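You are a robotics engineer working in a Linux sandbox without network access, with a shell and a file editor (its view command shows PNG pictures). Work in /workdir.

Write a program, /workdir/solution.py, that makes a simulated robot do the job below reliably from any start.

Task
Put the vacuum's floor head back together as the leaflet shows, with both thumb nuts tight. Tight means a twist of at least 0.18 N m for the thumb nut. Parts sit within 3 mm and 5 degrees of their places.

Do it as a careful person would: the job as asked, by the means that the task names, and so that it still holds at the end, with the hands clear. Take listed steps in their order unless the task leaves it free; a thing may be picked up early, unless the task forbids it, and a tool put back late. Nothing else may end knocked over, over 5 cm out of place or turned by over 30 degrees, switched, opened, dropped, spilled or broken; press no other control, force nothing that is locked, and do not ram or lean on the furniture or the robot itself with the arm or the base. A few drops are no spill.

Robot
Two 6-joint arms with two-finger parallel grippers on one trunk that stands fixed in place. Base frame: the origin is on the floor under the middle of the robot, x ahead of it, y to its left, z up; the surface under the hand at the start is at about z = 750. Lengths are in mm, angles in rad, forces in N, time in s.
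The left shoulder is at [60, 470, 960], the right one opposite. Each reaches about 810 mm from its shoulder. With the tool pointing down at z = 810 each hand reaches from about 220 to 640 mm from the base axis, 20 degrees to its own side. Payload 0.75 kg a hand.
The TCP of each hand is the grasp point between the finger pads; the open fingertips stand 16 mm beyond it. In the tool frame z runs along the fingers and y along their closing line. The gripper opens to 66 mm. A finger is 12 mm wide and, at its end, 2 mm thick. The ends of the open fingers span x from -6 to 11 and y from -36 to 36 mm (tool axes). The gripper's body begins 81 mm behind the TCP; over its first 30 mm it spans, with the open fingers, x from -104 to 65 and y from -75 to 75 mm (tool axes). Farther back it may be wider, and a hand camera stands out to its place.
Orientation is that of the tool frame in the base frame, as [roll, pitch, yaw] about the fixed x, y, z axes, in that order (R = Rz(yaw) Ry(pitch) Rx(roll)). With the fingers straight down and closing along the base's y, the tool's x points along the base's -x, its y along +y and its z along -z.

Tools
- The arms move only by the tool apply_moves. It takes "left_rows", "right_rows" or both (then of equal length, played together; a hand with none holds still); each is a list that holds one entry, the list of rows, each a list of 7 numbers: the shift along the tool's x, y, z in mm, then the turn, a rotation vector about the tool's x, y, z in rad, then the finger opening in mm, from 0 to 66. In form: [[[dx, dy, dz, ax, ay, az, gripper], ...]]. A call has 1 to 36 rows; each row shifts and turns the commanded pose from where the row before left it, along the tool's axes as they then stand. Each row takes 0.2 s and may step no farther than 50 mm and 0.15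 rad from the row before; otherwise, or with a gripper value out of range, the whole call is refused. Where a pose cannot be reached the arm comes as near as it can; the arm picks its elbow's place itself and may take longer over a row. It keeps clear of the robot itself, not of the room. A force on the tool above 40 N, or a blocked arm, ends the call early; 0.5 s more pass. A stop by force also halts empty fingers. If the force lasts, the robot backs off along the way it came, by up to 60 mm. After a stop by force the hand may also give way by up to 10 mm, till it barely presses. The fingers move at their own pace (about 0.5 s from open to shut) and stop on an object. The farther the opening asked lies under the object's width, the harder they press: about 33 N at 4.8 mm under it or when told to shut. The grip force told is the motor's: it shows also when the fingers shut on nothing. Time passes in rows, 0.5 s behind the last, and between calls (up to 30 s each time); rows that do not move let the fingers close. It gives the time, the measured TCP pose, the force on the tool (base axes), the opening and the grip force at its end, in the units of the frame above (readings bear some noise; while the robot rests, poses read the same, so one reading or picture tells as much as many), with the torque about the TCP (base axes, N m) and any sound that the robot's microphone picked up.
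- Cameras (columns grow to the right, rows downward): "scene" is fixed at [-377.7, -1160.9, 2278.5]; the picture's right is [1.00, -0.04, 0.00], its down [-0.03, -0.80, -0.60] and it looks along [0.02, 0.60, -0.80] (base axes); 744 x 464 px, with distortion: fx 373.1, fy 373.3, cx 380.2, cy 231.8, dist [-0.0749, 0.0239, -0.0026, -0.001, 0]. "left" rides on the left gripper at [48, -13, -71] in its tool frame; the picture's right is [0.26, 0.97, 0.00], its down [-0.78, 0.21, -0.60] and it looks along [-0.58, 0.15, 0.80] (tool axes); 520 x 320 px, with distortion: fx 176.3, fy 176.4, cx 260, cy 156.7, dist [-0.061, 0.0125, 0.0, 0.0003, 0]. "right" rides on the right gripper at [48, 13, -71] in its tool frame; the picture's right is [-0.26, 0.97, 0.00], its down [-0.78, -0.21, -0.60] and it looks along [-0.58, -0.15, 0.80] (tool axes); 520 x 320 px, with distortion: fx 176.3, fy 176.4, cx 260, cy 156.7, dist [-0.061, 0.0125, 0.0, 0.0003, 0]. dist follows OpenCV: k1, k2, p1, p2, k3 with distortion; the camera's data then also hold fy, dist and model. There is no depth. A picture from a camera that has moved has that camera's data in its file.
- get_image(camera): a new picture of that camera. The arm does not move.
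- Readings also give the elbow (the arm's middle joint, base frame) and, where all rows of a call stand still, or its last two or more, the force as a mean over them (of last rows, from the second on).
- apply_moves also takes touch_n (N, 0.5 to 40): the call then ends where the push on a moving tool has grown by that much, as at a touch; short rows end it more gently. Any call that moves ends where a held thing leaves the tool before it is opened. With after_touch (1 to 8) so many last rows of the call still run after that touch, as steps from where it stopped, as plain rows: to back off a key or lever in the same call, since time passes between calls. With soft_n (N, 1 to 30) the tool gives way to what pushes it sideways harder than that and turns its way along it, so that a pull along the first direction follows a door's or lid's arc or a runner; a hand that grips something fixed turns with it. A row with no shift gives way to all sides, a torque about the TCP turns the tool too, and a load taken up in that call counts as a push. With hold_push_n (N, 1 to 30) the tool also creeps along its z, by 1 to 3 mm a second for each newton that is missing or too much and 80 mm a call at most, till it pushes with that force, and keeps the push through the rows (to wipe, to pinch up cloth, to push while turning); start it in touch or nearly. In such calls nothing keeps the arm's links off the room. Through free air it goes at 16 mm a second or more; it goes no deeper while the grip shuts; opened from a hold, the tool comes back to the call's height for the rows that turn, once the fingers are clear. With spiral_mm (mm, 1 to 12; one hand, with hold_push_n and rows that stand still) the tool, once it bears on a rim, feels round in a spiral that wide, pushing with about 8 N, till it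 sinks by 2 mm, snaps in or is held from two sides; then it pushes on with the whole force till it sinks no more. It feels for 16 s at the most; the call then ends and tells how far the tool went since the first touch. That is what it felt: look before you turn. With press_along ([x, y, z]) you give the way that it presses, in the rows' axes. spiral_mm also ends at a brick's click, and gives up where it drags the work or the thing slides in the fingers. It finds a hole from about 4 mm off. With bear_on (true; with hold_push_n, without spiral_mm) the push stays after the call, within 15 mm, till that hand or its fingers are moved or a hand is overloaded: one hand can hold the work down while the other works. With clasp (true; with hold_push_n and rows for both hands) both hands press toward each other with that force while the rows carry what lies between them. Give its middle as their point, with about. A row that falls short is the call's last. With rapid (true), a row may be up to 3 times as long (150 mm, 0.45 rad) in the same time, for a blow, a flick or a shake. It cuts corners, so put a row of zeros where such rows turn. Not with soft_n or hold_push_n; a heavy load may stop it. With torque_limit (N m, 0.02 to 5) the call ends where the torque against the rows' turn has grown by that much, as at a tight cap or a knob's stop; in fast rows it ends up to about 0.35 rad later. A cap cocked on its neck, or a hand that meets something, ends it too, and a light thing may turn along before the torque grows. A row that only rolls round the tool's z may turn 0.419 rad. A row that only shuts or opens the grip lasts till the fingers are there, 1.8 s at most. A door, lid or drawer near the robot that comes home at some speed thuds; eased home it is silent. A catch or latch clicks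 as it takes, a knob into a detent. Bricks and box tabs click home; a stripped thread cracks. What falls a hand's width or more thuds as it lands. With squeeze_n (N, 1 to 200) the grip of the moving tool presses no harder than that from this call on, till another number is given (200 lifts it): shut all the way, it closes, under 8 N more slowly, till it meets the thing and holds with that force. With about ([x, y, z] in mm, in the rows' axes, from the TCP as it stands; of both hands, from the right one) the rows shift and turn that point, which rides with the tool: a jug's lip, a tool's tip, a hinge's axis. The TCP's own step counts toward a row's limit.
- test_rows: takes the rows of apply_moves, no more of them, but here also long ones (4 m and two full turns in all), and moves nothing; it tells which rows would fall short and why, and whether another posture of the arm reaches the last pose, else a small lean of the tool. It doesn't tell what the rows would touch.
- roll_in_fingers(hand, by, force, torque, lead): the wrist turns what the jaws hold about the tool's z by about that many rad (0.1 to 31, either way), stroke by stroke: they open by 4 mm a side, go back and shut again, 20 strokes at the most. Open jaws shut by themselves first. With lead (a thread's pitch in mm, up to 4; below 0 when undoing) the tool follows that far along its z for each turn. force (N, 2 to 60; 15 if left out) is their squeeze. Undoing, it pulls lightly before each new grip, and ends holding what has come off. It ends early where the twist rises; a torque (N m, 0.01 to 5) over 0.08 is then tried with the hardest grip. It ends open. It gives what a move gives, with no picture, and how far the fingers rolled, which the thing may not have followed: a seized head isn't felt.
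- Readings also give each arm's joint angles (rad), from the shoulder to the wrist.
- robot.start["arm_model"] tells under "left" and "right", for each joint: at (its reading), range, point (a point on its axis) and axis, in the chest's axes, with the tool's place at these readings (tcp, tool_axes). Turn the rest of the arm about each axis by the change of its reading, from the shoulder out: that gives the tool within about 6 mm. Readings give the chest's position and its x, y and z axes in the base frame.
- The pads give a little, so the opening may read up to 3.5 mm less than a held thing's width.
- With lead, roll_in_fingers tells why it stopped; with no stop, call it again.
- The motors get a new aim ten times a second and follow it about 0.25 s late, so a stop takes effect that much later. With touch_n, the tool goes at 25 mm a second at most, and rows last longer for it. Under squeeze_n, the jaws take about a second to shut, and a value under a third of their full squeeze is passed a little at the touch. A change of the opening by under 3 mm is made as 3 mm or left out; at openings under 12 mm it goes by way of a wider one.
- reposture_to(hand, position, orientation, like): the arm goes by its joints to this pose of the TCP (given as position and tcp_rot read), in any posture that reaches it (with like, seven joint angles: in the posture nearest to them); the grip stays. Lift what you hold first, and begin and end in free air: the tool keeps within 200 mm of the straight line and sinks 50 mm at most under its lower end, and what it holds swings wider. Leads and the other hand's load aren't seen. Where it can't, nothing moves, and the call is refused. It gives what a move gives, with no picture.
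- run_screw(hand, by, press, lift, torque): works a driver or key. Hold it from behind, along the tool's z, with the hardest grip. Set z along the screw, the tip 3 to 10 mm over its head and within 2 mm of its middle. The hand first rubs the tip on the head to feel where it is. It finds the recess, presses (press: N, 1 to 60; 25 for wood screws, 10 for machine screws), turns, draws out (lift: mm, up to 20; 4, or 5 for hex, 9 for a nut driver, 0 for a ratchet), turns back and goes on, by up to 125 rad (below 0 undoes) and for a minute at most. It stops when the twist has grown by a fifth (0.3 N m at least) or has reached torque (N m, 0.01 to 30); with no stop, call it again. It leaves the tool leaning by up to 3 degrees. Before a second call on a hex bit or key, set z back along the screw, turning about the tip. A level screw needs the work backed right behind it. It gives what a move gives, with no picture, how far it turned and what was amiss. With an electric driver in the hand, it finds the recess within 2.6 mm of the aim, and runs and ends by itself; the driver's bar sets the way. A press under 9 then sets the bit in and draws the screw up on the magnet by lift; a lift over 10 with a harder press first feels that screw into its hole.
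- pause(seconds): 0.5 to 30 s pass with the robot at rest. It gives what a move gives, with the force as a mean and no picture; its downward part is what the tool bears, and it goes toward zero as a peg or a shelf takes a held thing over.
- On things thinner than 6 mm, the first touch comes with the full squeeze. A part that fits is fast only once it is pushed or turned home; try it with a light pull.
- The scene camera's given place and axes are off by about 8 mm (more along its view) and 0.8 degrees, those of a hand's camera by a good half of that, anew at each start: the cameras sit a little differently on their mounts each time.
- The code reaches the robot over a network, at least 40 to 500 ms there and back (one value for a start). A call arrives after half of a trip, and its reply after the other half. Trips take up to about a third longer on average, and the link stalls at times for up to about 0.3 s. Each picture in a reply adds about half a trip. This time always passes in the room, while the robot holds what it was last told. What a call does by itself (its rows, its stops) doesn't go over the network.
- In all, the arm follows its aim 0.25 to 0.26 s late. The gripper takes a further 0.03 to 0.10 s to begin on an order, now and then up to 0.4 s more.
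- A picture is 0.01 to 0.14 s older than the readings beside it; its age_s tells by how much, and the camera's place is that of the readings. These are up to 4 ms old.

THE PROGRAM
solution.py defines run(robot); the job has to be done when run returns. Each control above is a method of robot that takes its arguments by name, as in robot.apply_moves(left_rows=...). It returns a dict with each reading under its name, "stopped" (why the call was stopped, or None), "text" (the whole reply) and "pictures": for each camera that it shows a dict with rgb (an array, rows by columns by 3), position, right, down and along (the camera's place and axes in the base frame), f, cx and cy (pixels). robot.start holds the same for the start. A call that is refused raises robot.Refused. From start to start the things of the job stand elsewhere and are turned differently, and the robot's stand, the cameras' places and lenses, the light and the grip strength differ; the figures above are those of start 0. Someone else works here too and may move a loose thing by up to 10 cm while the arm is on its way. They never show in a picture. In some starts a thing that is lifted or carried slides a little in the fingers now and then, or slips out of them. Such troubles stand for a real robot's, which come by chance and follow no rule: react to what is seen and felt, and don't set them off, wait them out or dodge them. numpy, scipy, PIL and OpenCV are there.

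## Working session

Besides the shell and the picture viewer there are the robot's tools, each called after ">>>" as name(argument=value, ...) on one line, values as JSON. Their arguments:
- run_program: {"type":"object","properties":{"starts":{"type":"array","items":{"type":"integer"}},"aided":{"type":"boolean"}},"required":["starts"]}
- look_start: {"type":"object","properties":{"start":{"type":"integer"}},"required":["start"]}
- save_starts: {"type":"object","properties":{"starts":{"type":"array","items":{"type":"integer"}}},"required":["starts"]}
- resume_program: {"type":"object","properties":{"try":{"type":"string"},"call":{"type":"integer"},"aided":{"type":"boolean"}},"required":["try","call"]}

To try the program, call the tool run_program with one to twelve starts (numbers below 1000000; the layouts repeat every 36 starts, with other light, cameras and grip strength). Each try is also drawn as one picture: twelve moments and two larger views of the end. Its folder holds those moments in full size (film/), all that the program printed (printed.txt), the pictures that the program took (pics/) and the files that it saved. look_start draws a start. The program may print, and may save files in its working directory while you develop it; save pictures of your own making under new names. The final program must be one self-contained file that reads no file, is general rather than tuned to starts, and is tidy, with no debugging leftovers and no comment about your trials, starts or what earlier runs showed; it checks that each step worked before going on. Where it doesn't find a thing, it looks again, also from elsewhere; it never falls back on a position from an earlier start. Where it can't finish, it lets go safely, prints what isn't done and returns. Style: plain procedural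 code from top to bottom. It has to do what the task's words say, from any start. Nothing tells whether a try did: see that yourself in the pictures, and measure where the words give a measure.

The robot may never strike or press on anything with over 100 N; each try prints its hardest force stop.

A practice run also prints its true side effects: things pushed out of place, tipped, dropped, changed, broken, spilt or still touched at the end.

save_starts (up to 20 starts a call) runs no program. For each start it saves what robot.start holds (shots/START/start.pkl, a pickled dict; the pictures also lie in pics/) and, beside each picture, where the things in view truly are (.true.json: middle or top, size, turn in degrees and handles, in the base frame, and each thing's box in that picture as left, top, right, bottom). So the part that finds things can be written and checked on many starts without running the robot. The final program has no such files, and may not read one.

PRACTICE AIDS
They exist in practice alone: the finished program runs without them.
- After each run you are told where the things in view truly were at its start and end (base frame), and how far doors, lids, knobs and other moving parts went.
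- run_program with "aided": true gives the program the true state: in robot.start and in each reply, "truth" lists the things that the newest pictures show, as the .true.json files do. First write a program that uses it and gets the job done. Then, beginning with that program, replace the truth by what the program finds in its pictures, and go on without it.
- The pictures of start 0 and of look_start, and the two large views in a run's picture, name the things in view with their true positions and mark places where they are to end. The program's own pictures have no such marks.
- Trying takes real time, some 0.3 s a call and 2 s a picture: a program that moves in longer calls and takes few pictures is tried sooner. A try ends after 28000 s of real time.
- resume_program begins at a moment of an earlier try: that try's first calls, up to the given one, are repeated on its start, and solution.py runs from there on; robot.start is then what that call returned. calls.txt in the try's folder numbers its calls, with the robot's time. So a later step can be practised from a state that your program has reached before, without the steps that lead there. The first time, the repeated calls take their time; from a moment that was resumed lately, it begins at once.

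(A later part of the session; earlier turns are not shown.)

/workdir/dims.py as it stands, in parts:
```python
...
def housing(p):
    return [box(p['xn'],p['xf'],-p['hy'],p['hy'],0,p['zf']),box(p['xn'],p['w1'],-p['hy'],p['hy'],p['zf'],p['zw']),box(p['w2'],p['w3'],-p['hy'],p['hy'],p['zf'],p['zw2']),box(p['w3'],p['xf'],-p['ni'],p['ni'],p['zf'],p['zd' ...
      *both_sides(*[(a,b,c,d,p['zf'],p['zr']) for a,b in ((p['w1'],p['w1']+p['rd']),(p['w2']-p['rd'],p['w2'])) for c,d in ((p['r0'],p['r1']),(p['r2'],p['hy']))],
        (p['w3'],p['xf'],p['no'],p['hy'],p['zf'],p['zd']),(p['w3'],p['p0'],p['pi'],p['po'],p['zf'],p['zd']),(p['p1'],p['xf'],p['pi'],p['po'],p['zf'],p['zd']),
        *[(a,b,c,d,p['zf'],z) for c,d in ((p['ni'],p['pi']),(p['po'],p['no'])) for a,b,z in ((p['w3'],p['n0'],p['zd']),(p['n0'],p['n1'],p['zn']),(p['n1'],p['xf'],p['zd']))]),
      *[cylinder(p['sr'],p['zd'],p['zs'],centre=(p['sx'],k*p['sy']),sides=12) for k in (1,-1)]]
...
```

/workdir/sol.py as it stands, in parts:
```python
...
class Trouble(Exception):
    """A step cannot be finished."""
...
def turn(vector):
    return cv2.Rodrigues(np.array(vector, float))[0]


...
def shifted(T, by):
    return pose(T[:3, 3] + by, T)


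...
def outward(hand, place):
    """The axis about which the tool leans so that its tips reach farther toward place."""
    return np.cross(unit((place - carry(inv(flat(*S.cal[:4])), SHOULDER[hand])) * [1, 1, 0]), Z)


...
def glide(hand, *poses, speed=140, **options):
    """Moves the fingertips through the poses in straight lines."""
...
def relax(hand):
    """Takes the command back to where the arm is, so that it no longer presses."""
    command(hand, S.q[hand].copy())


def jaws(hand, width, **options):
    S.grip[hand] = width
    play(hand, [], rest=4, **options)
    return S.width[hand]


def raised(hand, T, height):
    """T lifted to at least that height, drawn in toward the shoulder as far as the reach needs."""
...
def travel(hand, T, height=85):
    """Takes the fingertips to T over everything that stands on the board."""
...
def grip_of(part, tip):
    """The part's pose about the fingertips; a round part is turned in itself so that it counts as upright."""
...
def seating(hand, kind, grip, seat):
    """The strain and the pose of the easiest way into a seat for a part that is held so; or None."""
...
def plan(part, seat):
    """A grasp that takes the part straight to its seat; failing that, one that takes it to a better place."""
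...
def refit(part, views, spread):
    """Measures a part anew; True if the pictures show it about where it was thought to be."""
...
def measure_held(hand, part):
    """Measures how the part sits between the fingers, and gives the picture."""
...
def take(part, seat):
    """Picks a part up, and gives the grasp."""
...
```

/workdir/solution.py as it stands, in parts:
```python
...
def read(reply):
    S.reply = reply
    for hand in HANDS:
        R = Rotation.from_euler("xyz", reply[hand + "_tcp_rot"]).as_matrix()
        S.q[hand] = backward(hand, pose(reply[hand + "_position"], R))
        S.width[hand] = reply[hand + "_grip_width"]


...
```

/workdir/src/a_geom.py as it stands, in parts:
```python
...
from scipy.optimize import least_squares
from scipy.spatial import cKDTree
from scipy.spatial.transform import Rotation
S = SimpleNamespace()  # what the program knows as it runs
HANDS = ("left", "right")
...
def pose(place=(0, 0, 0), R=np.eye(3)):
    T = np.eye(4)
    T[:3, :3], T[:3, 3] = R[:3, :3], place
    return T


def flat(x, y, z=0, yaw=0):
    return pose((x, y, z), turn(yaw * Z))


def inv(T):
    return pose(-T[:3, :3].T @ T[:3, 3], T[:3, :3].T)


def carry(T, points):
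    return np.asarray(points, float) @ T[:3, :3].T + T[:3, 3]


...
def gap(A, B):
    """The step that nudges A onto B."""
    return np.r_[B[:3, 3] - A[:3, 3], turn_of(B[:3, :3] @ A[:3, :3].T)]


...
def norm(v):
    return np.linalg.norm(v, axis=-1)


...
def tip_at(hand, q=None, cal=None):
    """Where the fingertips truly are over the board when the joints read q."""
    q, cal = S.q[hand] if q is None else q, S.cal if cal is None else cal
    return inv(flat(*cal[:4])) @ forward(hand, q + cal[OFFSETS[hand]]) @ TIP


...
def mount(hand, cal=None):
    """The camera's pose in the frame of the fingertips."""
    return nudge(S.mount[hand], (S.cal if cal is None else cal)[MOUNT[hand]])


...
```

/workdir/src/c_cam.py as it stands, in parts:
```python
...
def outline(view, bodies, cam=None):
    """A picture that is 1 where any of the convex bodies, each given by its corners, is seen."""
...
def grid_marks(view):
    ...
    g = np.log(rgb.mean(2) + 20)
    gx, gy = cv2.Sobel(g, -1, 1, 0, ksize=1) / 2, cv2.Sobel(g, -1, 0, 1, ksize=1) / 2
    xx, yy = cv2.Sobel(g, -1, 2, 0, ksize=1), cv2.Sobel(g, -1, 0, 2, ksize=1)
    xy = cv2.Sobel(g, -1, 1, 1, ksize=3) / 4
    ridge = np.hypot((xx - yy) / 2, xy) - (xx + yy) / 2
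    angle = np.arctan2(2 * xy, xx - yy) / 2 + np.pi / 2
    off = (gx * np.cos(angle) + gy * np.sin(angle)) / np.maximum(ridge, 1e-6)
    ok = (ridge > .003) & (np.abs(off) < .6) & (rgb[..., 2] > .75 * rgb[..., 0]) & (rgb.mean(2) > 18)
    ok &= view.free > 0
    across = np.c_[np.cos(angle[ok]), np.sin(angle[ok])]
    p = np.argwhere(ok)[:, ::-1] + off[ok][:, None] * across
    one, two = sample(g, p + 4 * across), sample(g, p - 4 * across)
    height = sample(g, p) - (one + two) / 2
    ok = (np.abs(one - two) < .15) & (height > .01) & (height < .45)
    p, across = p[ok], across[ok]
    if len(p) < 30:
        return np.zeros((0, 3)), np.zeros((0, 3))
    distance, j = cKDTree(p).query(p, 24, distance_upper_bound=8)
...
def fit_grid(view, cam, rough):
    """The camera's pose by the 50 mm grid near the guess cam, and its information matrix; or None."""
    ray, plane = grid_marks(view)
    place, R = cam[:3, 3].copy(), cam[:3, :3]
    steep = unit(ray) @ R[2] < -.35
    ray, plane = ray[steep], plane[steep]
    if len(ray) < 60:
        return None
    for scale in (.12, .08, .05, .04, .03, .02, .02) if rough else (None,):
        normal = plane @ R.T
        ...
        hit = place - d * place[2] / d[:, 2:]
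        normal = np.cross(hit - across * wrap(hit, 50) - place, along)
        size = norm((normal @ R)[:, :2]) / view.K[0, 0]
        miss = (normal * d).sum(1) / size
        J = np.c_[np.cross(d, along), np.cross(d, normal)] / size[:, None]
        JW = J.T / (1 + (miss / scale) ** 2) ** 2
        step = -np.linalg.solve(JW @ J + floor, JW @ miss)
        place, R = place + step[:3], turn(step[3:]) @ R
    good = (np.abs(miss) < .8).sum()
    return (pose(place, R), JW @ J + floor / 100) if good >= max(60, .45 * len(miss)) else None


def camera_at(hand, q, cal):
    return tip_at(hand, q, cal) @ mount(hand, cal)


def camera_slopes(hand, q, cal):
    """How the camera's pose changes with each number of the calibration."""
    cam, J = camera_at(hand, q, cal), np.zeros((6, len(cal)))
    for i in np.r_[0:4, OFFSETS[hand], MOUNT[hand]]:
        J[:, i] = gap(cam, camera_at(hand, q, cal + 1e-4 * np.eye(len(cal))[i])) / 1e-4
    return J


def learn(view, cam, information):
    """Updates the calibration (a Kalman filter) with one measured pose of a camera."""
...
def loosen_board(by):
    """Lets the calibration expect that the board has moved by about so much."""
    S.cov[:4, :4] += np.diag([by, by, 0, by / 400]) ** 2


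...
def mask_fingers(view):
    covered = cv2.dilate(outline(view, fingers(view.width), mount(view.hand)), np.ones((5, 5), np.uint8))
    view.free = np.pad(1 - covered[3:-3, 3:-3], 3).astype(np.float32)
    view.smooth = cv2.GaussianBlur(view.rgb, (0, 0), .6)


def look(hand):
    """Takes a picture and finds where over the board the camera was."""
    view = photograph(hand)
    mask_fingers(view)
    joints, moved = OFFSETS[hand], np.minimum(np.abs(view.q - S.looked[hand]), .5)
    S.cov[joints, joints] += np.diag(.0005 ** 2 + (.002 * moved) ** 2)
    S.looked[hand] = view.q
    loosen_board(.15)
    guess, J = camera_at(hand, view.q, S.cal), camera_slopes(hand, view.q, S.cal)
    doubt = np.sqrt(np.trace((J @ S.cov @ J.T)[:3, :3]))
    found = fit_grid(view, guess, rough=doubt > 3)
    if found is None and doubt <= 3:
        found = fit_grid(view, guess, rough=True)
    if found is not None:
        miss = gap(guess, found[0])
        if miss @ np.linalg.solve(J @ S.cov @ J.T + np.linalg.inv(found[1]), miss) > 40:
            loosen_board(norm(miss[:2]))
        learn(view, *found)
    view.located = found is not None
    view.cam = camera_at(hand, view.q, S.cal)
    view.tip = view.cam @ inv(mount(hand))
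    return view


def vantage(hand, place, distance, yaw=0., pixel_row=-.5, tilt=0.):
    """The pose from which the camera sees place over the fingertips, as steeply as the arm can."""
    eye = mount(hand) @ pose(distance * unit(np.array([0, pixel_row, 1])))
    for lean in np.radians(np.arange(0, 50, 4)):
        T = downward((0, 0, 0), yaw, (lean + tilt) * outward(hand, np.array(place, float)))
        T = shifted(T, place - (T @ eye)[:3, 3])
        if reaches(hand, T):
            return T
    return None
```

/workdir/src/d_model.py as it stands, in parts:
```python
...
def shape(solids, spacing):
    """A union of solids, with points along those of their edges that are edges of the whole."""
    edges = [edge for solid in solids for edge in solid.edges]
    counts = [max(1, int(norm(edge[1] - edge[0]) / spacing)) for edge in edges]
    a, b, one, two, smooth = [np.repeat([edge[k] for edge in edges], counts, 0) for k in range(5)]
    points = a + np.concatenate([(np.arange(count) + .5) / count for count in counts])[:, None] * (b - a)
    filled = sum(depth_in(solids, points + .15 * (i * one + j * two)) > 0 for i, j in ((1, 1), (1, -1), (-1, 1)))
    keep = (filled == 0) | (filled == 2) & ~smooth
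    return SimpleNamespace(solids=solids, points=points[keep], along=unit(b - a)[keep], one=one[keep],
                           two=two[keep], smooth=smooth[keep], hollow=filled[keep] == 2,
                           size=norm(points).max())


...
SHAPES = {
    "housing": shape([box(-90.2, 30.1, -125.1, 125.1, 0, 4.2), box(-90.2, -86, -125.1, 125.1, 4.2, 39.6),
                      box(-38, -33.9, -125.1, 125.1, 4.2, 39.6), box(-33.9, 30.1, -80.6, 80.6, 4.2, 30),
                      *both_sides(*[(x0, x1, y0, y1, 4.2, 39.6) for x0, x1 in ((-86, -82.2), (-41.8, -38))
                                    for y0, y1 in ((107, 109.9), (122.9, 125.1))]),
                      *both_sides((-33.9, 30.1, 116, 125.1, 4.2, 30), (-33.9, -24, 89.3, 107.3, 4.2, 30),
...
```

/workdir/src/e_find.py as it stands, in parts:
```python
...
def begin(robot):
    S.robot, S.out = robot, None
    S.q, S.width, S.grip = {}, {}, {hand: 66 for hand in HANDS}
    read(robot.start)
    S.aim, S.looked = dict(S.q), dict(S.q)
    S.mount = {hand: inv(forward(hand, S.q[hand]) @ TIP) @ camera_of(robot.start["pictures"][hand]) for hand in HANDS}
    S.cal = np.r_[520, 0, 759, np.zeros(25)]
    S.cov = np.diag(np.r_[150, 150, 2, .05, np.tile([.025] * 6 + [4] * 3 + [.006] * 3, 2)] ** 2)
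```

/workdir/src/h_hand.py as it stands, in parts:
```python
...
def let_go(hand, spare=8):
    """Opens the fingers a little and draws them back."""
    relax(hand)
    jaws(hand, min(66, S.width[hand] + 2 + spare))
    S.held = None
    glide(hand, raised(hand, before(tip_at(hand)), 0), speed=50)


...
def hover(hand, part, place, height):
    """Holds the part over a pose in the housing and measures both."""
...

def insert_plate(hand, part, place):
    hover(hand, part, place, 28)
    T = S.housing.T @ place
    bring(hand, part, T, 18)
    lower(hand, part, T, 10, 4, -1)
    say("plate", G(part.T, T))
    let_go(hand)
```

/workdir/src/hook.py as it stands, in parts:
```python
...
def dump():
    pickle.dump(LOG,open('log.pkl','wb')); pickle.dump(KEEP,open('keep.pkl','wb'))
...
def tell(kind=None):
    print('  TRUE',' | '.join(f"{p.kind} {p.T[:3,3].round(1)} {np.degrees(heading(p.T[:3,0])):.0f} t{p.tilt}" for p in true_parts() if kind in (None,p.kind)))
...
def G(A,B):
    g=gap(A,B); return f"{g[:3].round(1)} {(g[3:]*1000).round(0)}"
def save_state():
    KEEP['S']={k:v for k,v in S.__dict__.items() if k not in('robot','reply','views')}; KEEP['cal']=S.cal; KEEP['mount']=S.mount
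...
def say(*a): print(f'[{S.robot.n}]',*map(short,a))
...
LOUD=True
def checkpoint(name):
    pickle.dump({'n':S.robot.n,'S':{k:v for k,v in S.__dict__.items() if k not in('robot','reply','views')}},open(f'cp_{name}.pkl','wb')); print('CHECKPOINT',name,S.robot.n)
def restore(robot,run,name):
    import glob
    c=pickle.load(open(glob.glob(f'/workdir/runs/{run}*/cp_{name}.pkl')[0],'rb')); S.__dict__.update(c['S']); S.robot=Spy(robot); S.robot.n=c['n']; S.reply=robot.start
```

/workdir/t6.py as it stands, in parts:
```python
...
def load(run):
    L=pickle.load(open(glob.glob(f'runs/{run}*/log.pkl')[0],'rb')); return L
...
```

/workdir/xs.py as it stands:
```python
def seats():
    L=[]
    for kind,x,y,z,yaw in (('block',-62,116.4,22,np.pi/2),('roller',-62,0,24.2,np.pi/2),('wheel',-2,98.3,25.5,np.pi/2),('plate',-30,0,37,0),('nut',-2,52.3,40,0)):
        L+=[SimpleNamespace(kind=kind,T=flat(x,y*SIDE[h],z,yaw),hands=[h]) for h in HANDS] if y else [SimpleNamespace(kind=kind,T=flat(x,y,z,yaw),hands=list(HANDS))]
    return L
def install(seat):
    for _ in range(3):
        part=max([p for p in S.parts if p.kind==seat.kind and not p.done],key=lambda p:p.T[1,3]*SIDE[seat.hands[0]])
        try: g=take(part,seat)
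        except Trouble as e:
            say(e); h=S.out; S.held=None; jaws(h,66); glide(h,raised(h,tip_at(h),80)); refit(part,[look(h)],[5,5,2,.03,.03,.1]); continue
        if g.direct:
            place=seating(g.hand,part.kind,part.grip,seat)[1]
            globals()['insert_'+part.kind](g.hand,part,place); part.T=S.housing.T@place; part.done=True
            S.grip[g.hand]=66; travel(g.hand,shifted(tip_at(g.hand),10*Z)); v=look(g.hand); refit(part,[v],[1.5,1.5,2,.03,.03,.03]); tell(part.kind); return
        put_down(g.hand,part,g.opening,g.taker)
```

View /workdir/pics/a.png

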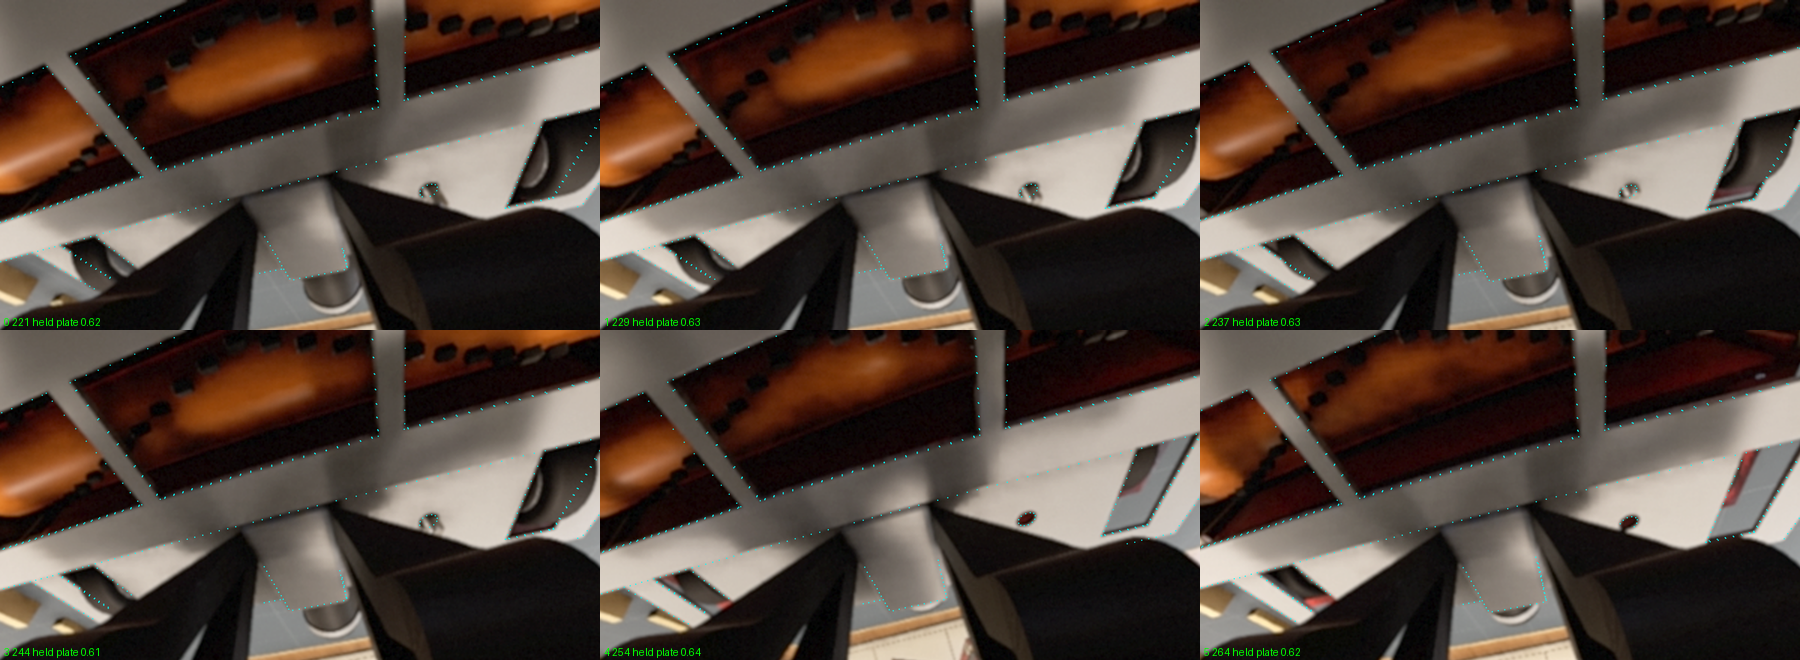

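```bash
cd /workdir && python - <<'E'
s=open('src/c_cam.py').read()
s=s.replace('''    ok &= view.free > 0
''','''    ok &= view.mat > 0
''')
s=s.replace('''    good = (np.abs(miss) < .8).sum()
    return (pose(place, R), JW @ J + floor / 100) if good >= max(60, .45 * len(miss)) else None''',
'''    good = (np.abs(miss) < .8).sum()
    return (pose(place, R), JW @ J + floor / 100, good) if good >= max(60, .45 * len(miss)) else None''')
s=s.replace('''near the guess cam, and its information matrix; or None."""''','''near the guess cam, its information matrix, and how many
    marks bear it out; or None."""''')
s=s.replace('''    view.smooth = cv2.GaussianBlur(view.rgb, (0, 0), .6)
''','''    view.smooth, view.mat = cv2.GaussianBlur(view.rgb, (0, 0), .6), view.free


def mask_parts(view):
    """Keeps the search for grid lines to the bare mat."""
    if S.held is not None and S.out == view.hand:
        S.held.T = tip_at(view.hand, view.q) @ S.held.grip
    covered = outline(view, [carry(part.T, SHAPES[part.kind].hull) for part in [S.housing, *S.parts]])
    view.mat = view.free * (1 - cv2.dilate(covered, np.ones((9, 9), np.uint8)))
''')
a=s.index('    guess, J = camera_at(hand, view.q, S.cal), camera_slopes'); b=s.index('def vantage')
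s=s[:a]+'''    view.cam, J = camera_at(hand, view.q, S.cal), camera_slopes(hand, view.q, S.cal)
    mask_parts(view)
    view.located = False
    sure = np.trace((J @ S.cov @ J.T)[:3, :3]) < 9
    for rough in (False, True) if sure else (True,):
        found = fit_grid(view, view.cam, rough)
        if found is None:
            continue
        cam, information, marks = found
        miss = gap(view.cam, cam)
        odd = miss @ np.linalg.solve(J @ S.cov @ J.T + np.linalg.inv(information), miss) > 40
        firm = marks > 250 and np.trace(np.linalg.inv(information)[:3, :3]) < .3
        spy(view, rough, miss, marks, information, odd, firm)
        if firm or not (odd or rough):
            loosen_board(norm(miss[:2]) * odd)
            learn(view, cam, information)
            view.located = True
            break
    view.cam = camera_at(hand, view.q, S.cal)
    view.tip = view.cam @ inv(mount(hand))
    return view


'''+s[b:]
open('src/c_cam.py','w').write(s)
s=open('src/d_model.py').read()
s=s.replace('''    return SimpleNamespace(solids=solids, points''','''    corners = np.vstack([solid.corners for solid in solids])
    return SimpleNamespace(solids=solids, hull=corners[ConvexHull(corners).vertices], points''')
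open('src/d_model.py','w').write(s)
s=open('src/a_geom.py').read()
s=s.replace("import cKDTree","import ConvexHull, cKDTree")
open('src/a_geom.py','w').write(s)
s=open('src/e_find.py').read()
s=s.replace("    S.robot, S.out = robot, None\n","    S.robot, S.out, S.held = robot, None, None\n    S.housing, S.parts = SimpleNamespace(kind=\"housing\", T=flat(-1.5, 0)), []\n")
open('src/e_find.py','w').write(s)
open('src/hook.py','a').write('''def spy(view,rough,miss,marks,information,odd,firm):
    if GRID or odd: say('     grid',int(rough),miss[:3].round(1),(miss[3:]*1000).round(),marks,float(np.sqrt(np.trace(np.linalg.inv(information)[:3,:3]))),'odd'*int(odd),'firm'*int(firm))
GRID=False
''')
E
cat > t14.py <<'E'
# replay only the pictures of a run through look()
import sys,pickle,glob,os
os.system('./mk xs.py x7.py')
import solution as m
from solution import *
m.GRID=True
L=pickle.load(open(glob.glob('runs/023*/log.pkl')[0],'rb'))
class R:
    start=L[0][2]; Refused=Exception
    def get_image(s,camera): return s.cur
r=R(); restore(r,'023','hauled'); S.parts=[]
for i,(n,kw,out) in enumerate(L):
    if i<39: continue
    if n=='apply_moves': read(out)
    elif kw.get('camera') in HANDS:
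        r.cur=out; S.robot.n=i-1; v=look(kw['camera'])
        if not v.located: print(i,'not located')
E
python t14.py
```

```text
[41]      grid 0 [ 1.8 -0.2 -0.9] [ 1. -3.  5.] 1168 0.26  firm
[48]      grid 0 [-0.1 -0.2  0. ] [ 1. -1.  0.] 878 0.45  firm
[50]      grid 0 [ 2.3  0.4 -0.2] [-2.  0.  1.] 1410 0.26  firm
[57]      grid 0 [ 0.1  0.  -0.4] [ 0. -1. -1.] 1009 0.29  firm
[63]      grid 0 [0.2 0.  0.1] [0. 1. 1.] 1601 0.26  firm
[67]      grid 0 [-1.6  0.6  0.2] [-4. -4. -0.] 802 0.44  firm
[78]      grid 0 [ 0.3 -0.8  1.3] [4. 4. 2.] 482 0.54  firm
[80]      grid 0 [-0.3 -1.  -1.2] [-1. -2.  0.] 1150 0.25  firm
[86]      grid 0 [-0.4  0.  -0.1] [ 0. -0.  1.] 1116 0.23  firm
[92]      grid 0 [0.2 0.  0. ] [ 1. -1. -1.] 1307 0.31  firm
[96]      grid 0 [ 0.3  0.7 -0. ] [ 2.  1. -0.] 1233 0.25  firm
[105]      grid 0 [ 0.2 -0.2 -0.5] [ 0. -1.  0.] 1299 0.27  firm
[107]      grid 0 [-0.2 -0.6  0.2] [-1.  3. -0.] 579 0.48  firm
[120]      grid 0 [0.9 0.2 0.2] [-2.  3.  1.] 724 0.44  firm
[124]      grid 0 [-0.7 -0.8 -0.6] [-1.  1. -1.] 860 0.39  firm
[126]      grid 0 [-0.3 -0.1 -0.4] [ 1. -1.  0.] 1018 0.50  firm
[133]      grid 0 [-3.4  0.6 -0.3] [ 1. -4.  3.] 1413 0.30 odd firm
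[135]      grid 0 [3.6 0.3 1. ] [ 1.  0. -2.] 749 0.25 odd firm
[147]      grid 0 [-1.9 -0.4  2.1] [  2. -14.   0.] 411 1.61  
[157]      grid 0 [-2.6 -4.5  2.6] [ 28. -18.  -2.] 193 4.6  
[159]      grid 0 [-0.   0.4 -0.2] [ 1. -0. -1.] 1285 0.29  firm
[172]      grid 0 [ 0.2 -0.2 -0.2] [ 0. -0.  1.] 1554 0.28  firm
[176]      grid 0 [-1.4 -0.1 -0.3] [ 1. -3.  1.] 515 0.94  
[186]      grid 0 [-0.1 -1.8 -0.3] [ 8. -1.  3.] 308 1.73  
[188]      grid 0 [ 0.3  0.6 -0.5] [-4. -0. -0.] 822 0.35  firm
[199]      grid 0 [ 0.4  0.3 -0.1] [ 0.  0. -0.] 928 0.44  firm
[203]      grid 0 [-0.  -1.1 -0.4] [1. 1. 1.] 1091 0.31  firm
[206]      grid 0 [-1.2  1.1 -0.8] [-3. -6. -5.] 485 0.70  
[209]      grid 0 [0.1 0.1 0.4] [ 0. -1.  2.] 1058 0.31  firm
```

```bash
cd /workdir && python - <<'E'
s=open('src/c_cam.py').read()
s=s.replace('''    for rough in (False, True) if sure else (True,):''','''    blind = S.held is not None and S.held.kind == "plate"
    for rough in () if blind else (False, True) if sure else (True,):''')
open('src/c_cam.py','w').write(s)
E
cat > x8.py <<'E'
def run(robot):
    global LOUD
    try:
        restore(robot,'023','s4'); h='right'
        seat=seats()[5]; part=[p for p in S.parts if p.kind=='plate'][0]
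        g=plan(part,seat); grip=grip_of(part,g.T); place=seating(h,'plate',grip,seat)[1]
        for dz in (60,25):
            travel(h,shifted(S.housing.T@place,dz*Z)@inv(grip)); v=look(h); say(v.located); refit(S.housing,[v],[2.5,1.5,0,0,0,.01])
        cal=S.cal
        for _ in range(3):
            try: g=take(part,seat); break
            except Trouble as e:
                say(e); S.held=None; jaws(h,66); glide(h,raised(h,tip_at(h),80)); refit(part,[look(h)],[5,5,2,.03,.03,.1])
        T=S.housing.T@place; S.cal=cal
        travel(h,shifted(T,30*Z)@inv(part.grip)); v=measure_held(h,part); checkpoint('plate'); LOUD=False
        rng=np.random.default_rng(1)
        mid=carry(T,(28,0,-7.))+15*Z
        out=np.cross(Z,outward(h,mid)); tan=np.cross(Z,out); res=[]
        for k in range(14):
            tilt=(.14,.0)[k%2]; err=np.r_[rng.normal(size=2)*.6,0]
            holes=np.array([28,0,-7.]); top=carry(T,holes)+15*Z
            def at(r,t,z,a=1,w=0):
                R=turn(w*Z)@turn(-tilt*a*Y)@T[:3,:3]
                return pose(top+err+(r+.4*min(z,0))*out+t*tan+z*Z-R@holes,R)@inv(part.grip)
            def where():
                P=tip_at(h)@part.grip; d=carry(P,holes)-top; return np.array([d@out,d@tan,d[2]]).round(1),(1000*gap(T,P)[3:]).round()
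            glide(h,at(-12,0,14),speed=40); glide(h,at(-6,0,4),speed=20); a=where(); tr=[]
            for r in (-2,-.5,1,2.5,4):
                glide(h,at(r-.75,4,-3),at(r,-4,-3.5),speed=10,free=False); b=where(); tr.append(b[0])
                if b[0][2]<-2: break
            if b[0][2]<-2: glide(h,at(r,0,-6,.5,.02),at(r,0,-8,.3,-.02),at(r,0,-9,0,.015),at(0,0,-11,0,0),speed=8,free=False); b=where()
            g=part.grip; v=measure_held(h,part)
            say(tilt,a[0],*tr,'->',*b,G(g,part.grip)); res.append(b[0][2]<-6); part.grip=g
            relax(h); glide(h,shifted(tip_at(h),18*Z),speed=30)
        say(np.reshape(res,(-1,2)).sum(0))
    except Exception: traceback.print_exc(file=__import__('sys').stdout)
    save_state(); dump()
E
./mk xs.py x8.py
```

```text
(no output)
```

>>> resume_program(try="023_start0", call=200, aided=true)

```text
start 0: the program ran to its end; ended at 749 s after 130 calls; force stops 0; side effects: vac sole is still touched; picture: runs/030_start0/film.png
truly, at the start (base frame, mm): bearing block middle [371.0, 345.0, 777.0], turned 52.0 degrees; small wheel middle [303.0, -333.0, 779.0], turned -46.0 degrees; bearing block middle [304.0, 74.0, 777.0], turned 138.0 degrees; small wheel middle [625.0, -118.0, 779.0], turned 130.0 degrees; brush roller middle [575.0, 250.0, 775.0], turned -178.0 degrees; sole plate middle [530.0, -295.0, 774.0], turned -90.0 degrees; thumb nut middle [343.0, -408.0, 765.0], turned -4.0 degrees; thumb nut middle [422.0, -162.0, 765.0], turned 165.0 degrees; floor head housing middle [484.0, 0.0, 781.0], turned -90.0 degrees; vacuum repair board middle [485.0, 0.0, 764.0], turned -90.0 degrees
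truly, at the end (base frame, mm): bearing block middle [397.0, 115.0, 781.0], turned 89.0 degrees; small wheel middle [456.0, -101.0, 785.0], turned -91.0 degrees; bearing block middle [395.0, -118.0, 781.0], turned 89.0 degrees; small wheel middle [457.0, 96.0, 785.0], turned -91.0 degrees; brush roller middle [396.0, 0.0, 783.0], turned 89.0 degrees; sole plate middle [428.0, -3.0, 816.0], turned -91.0 degrees; thumb nut middle [316.0, -408.0, 765.0], turned -4.0 degrees; thumb nut middle [398.0, -163.0, 765.0], turned 165.0 degrees; floor head housing middle [457.0, -2.0, 781.0], turned -91.0 degrees; vacuum repair board middle [462.0, -1.0, 764.0], turned -91.0 degrees; floor head leaflet middle [798.0, -95.0, 883.0], turned -86.0 degrees; dice tower kit board middle [576.0, 0.0, 466.0], turned -90.0 degrees
[202] True
[202]    refit housing [ 0.3 -0.4 -0. ] [-0.  0. -2.] 0.72 612
[204] True
[204]    refit housing [-0.1  0.3  0. ] [-0.  0. -1.] 0.66 517
[206]    refit plate [ 1.3  0.  -0.2] [-1.  7.  0.] 0.80 678
[211] took plate right True [-1.5  0.2 -0.1] [2. 6. 4.] width 29.2
[213]    held plate [ 0.5  0.2 -0.2] [ -4. -22.  -6.] 0.58 468
[215]    held plate [ 0.  -0.2 -0. ] [-1. -3.  2.] 0.59 468
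CHECKPOINT plate 215
[221] 0.14 [-4.5  0.4  7.5] [-1.  -0.7  0.4] [-1.7 -0.3 -6.1] -> [-2.1 -0.4 -8.9] [ 6. -4.  4.] [-0.6 -0.4 -0.7] [ 3. 36.  1.]
[229] 0.00 [-5.7  0.   7.3] [-0.2 -3.9  1. ] [-1.  -0.8 -2.5] -> [-0.4 -0.7 -5.8] [ 10. -15.   3.] [-0.4 -0.4 -0.8] [ 0. 31.  4.]
[237] 0.14 [-5.1 -0.   8.7] [-2.  -1.1 -2. ] [-2.7 -0.8 -4.4] -> [ -2.2  -0.2 -12. ] [ 4. -0.  5.] [-0.3 -0.  -0.9] [ 1. 37.  4.]
[247] 0.00 [-5.5  0.8  8.7] [0.8 1.3 2. ] [ 2.1 -0.7  1.5] [ 3.  -1.3  0.5] [ 4.1 -2.4  0.6] [ 5.4 -2.2  1. ] -> [ 5.4 -2.2  1. ] [ 8. -4.  8.] [ 0.1 -0.2 -0.3] [17.  2. -3.]
[255] 0.14 [-6.  -0.1  6.8] [-0.7  2.2  1. ] [-0.4 -0.4 -2.8] -> [ -2.8   0.  -10.1] [-5. -3.  1.] [-0.5 -0.4 -0.4] [12. 16.  1.]
[262] 0.00 [-6.7  1.4  7.6] [-2.3 -0.9 -4.9] -> [ -1.3  -0.4 -11.2] [ 1.  0. -6.] [-0.6  0.1 -0.2] [12. 11.  1.]
[273] 0.14 [-4.7  1.7  6.8] [-3.9  0.   0.1] [-2.6  0.4 -0.1] [-0.3  1.5 -0.1] [-0.4 -2.  -0.1] [ 0.4 -0.8 -3.1] -> [-2.8 -0.1 -8.7] [ 4. -9.  5.] [-0.3 -0.  -0.6] [ 6. 20.  3.]
[281] 0.00 [-3.9  0.4  7.4] [-1.   1.7  0.1] [-1.5 -1.3 -5.6] -> [-2.3 -0.8 -7. ] [ -0. -15.   2.] [-0.6  0.1 -0.1] [14.  1.  2.]
[289] 0.14 [-5.8 -1.   7.4] [-2.   1.8 -0.3] [-1.5 -0.4 -3.9] -> [ -1.7   0.6 -10.2] [ 6. -3.  7.] [-0.3 -0.1 -0.7] [ 7. 19.  2.]
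[296] 0.00 [-6.3  1.7  7.9] [-2.4 -0.8 -3.4] -> [-3.2 -0.  -9.2] [ 6. -4.  1.] [-0.3 -0.  -0.6] [ 7. 18.  2.]
[303] 0.14 [-7.1 -0.4  6.9] [-1.9 -1.6 -2.6] -> [ -2.2  -0.1 -10. ] [ 7. -4.  4.] [-0.4 -0.4 -0.5] [ 5. 16.  1.]
[313] 0.00 [-5.1 -1.1  7.7] [1.7 2.  1.5] [2.6 0.8 1.5] [ 5.8 -1.8  1.5] [ 4.5 -0.3  1.6] [ 7.4 -2.2  1.6] -> [ 7.4 -2.2  1.6] [ 9. -9.  9.] [-0.2 -0.3 -0.6] [8. 7. 4.]
[321] 0.14 [-7.8  0.6  6.9] [-3.3 -0.3 -0.2] [-3.  -0.4 -3.1] -> [-3.1  0.3 -8.1] [ 9. -6.  2.] [-0.5 -0.4 -0.4] [6. 7. 1.]
[328] 0.00 [-7.1  0.   8.1] [-2.2 -1.1 -3.5] -> [ -3.   -0.2 -10.4] [4. 2. 3.] [-0.5 -0.4 -0.3] [5. 6. 1.]
[330] [7 4]
```

```bash
cd /workdir && python - <<'E'
s=open('src/h_hand.py').read()
a=s.index('def insert_plate')
s=s[:a]+'''def feel_onto_stud(hand, part, T, mouth, tilt, reach, depth):
    """Draws a tilted hole over a stud's top in sweeps until it hooks on, then levels and sinks it.

    T is the part's pose with the hole's mouth on the stud's top. Gives how far it has sunk."""
    top = carry(T, mouth)
    across = -outward(hand, top)
    out = np.cross(across, Z)

    def at(ahead, aside, down, lean=1., twist=0.):
        R = turn(twist * Z) @ turn(lean * tilt) @ T[:3, :3]
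        place = top + (ahead - .4 * np.clip(down, 0, 4)) * out + aside * across - down * Z
        return pose(place - R @ mouth, R) @ inv(part.grip)

    def sunk():
        return top[2] - carry(tip_at(hand) @ part.grip, mouth)[2]

    glide(hand, at(-reach - 9, 0, -12), speed=40)
    glide(hand, at(-reach - 3, 0, -4), speed=20)
    for ahead in np.arange(-reach, reach + 1.5, 1.25):
        glide(hand, at(ahead - .6, 1.5 + reach, 3), at(ahead, -1.5 - reach, 3.5), speed=10, free=False)
        d = carry(tip_at(hand) @ part.grip, mouth) - top
        say("sweep", d @ out, d @ across, d[2])
        if sunk() > 2:
            glide(hand, at(ahead, 0, 6, .5, .02), at(ahead, 0, 8, .3, -.02), at(0, 0, 9, 0, .015), at(0, 0, depth, 0),
                  speed=10, free=False)
            break
    return sunk()


def insert_plate(hand, part, place):
    T = shifted(S.housing.T @ place, 15 * Z)
    for reach in (2.5, 4, 6):
        travel(hand, shifted(T, 15 * Z) @ inv(part.grip))
        measure_held(hand, part)
        if feel_onto_stud(hand, part, T, np.array([28, 0, -7]), -.14 * Y, reach, 17) > 6:
            say("plate", G(tip_at(hand) @ part.grip, T))
            return let_go(hand)
        relax(hand)
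        glide(hand, shifted(tip_at(hand), 15 * Z), speed=30)
    raise Trouble("the plate does not go over the studs")


'''
open('src/h_hand.py','w').write(s)
E
cat > x8.py <<'E'
def run(robot):
    global LOUD
    try:
        restore(robot,'030','plate'); h='right'; part=S.held
        insert_plate(h,part,seats()[5].T); part.T=S.housing.T@seats()[5].T; part.done=True
        S.grip[h]=66; travel(h,shifted(tip_at(h),10*Z)); v=look(h); refit(part,[v],[1.5,1.5,2,.03,.03,.03]); tell('plate'); checkpoint('s5')
        seat=seats()[7]
        part=max([p for p in S.parts if p.kind=='nut'],key=lambda p:p.T[1,3])
        g=take(part,seat); place=seating(h,'nut',part.grip,seat)[1]
        hover(h,part,place,24); checkpoint('nut')
        T=shifted(S.housing.T@place,11*Z)
        for k in range(3):
            d=feel_onto_stud(h,part,T,np.array([0,0,-6]),.14*outward(h,T[:3,3]),2.5,9); measure_held(h,part); say(d,G(T,part.T)); tell('nut')
            relax(h); glide(h,shifted(tip_at(h),15*Z),speed=30)
    except Exception: traceback.print_exc(file=__import__('sys').stdout)
    save_state(); dump()
E
./mk xs.py x8.py
```

```text
(no output)
```

>>> resume_program(try="030_start0", call=215, aided=true)

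```text
start 0: the program ran to its end; ended at 525 s after 29 calls; force stops 0; side effects: vac nut1 is still touched; picture: runs/031_start0/film.png
truly, at the start (base frame, mm): bearing block middle [371.0, 345.0, 777.0], turned 52.0 degrees; small wheel middle [303.0, -333.0, 779.0], turned -46.0 degrees; bearing block middle [304.0, 74.0, 777.0], turned 138.0 degrees; small wheel middle [625.0, -118.0, 779.0], turned 130.0 degrees; brush roller middle [575.0, 250.0, 775.0], turned -178.0 degrees; sole plate middle [530.0, -295.0, 774.0], turned -90.0 degrees; thumb nut middle [343.0, -408.0, 765.0], turned -4.0 degrees; thumb nut middle [422.0, -162.0, 765.0], turned 165.0 degrees; floor head housing middle [484.0, 0.0, 781.0], turned -90.0 degrees; vacuum repair board middle [485.0, 0.0, 764.0], turned -90.0 degrees
truly, at the end (base frame, mm): bearing block middle [400.0, 117.0, 781.0], turned 89.0 degrees; small wheel middle [456.0, -99.0, 785.0], turned -91.0 degrees; bearing block middle [397.0, -116.0, 781.0], turned 89.0 degrees; small wheel middle [459.0, 98.0, 785.0], turned -91.0 degrees; brush roller middle [398.0, 2.0, 783.0], turned 89.0 degrees; sole plate middle [430.0, 1.0, 800.0], turned -91.0 degrees; thumb nut middle [316.0, -408.0, 765.0], turned -4.0 degrees; thumb nut middle [456.0, -54.0, 821.0], turned 147.0 degrees; floor head housing middle [458.0, -1.0, 781.0], turned -91.0 degrees; vacuum repair board middle [462.0, -1.0, 764.0], turned -91.0 degrees; floor head leaflet middle [798.0, -95.0, 883.0], turned -86.0 degrees; dice tower kit board middle [576.0, 0.0, 466.0], turned -90.0 degrees
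[217]    held plate [-0.2 -0.4  0.5] [ 3. 18.  2.] 0.58 470
[220] sweep -2.57 0.74 0.49
[221] sweep -1.26 -1.16 -1.84
[222] sweep -1.44 -0.94 -3.1
[223] plate [-1.6 -1.5  7.2] [-8. 12. -2.]
[228]    refit plate [1.7 1.  4.3] [ -1. -71.  -0.] 0.79 638
  TRUE plate [-32.    1.4  41. ] -0 t5
CHECKPOINT s5 229
[231]    refit nut [ 0.7 -0.2 -0. ] [ 2. -1. 16.] 0.86 56
[240] took nut right True [-1.1 -0.  -0.2] [19. -3. -9.] width 23.5
[242]    held nut [ 0.3  0.4 -0.8] [ 7. -1. -0.] 0.75 37
[244]    held nut [ 0.2  0.2 -0.8] [-9. -2. -0.] 0.80 37
[244]    refit housing [-2.5 -0.9  0. ] [ 0.  0. -4.] 0.15 71
Traceback (most recent call last):
  File "solution.py", line 1306, in run
    hover(h,part,place,24); checkpoint('nut')
    ~~~~~^^^^^^^^^^^^^^^^^
  File "solution.py", line 1089, in hover
    raise Trouble("the housing is not in its nest")
<run_path>.Trouble: the housing is not in its nest
```

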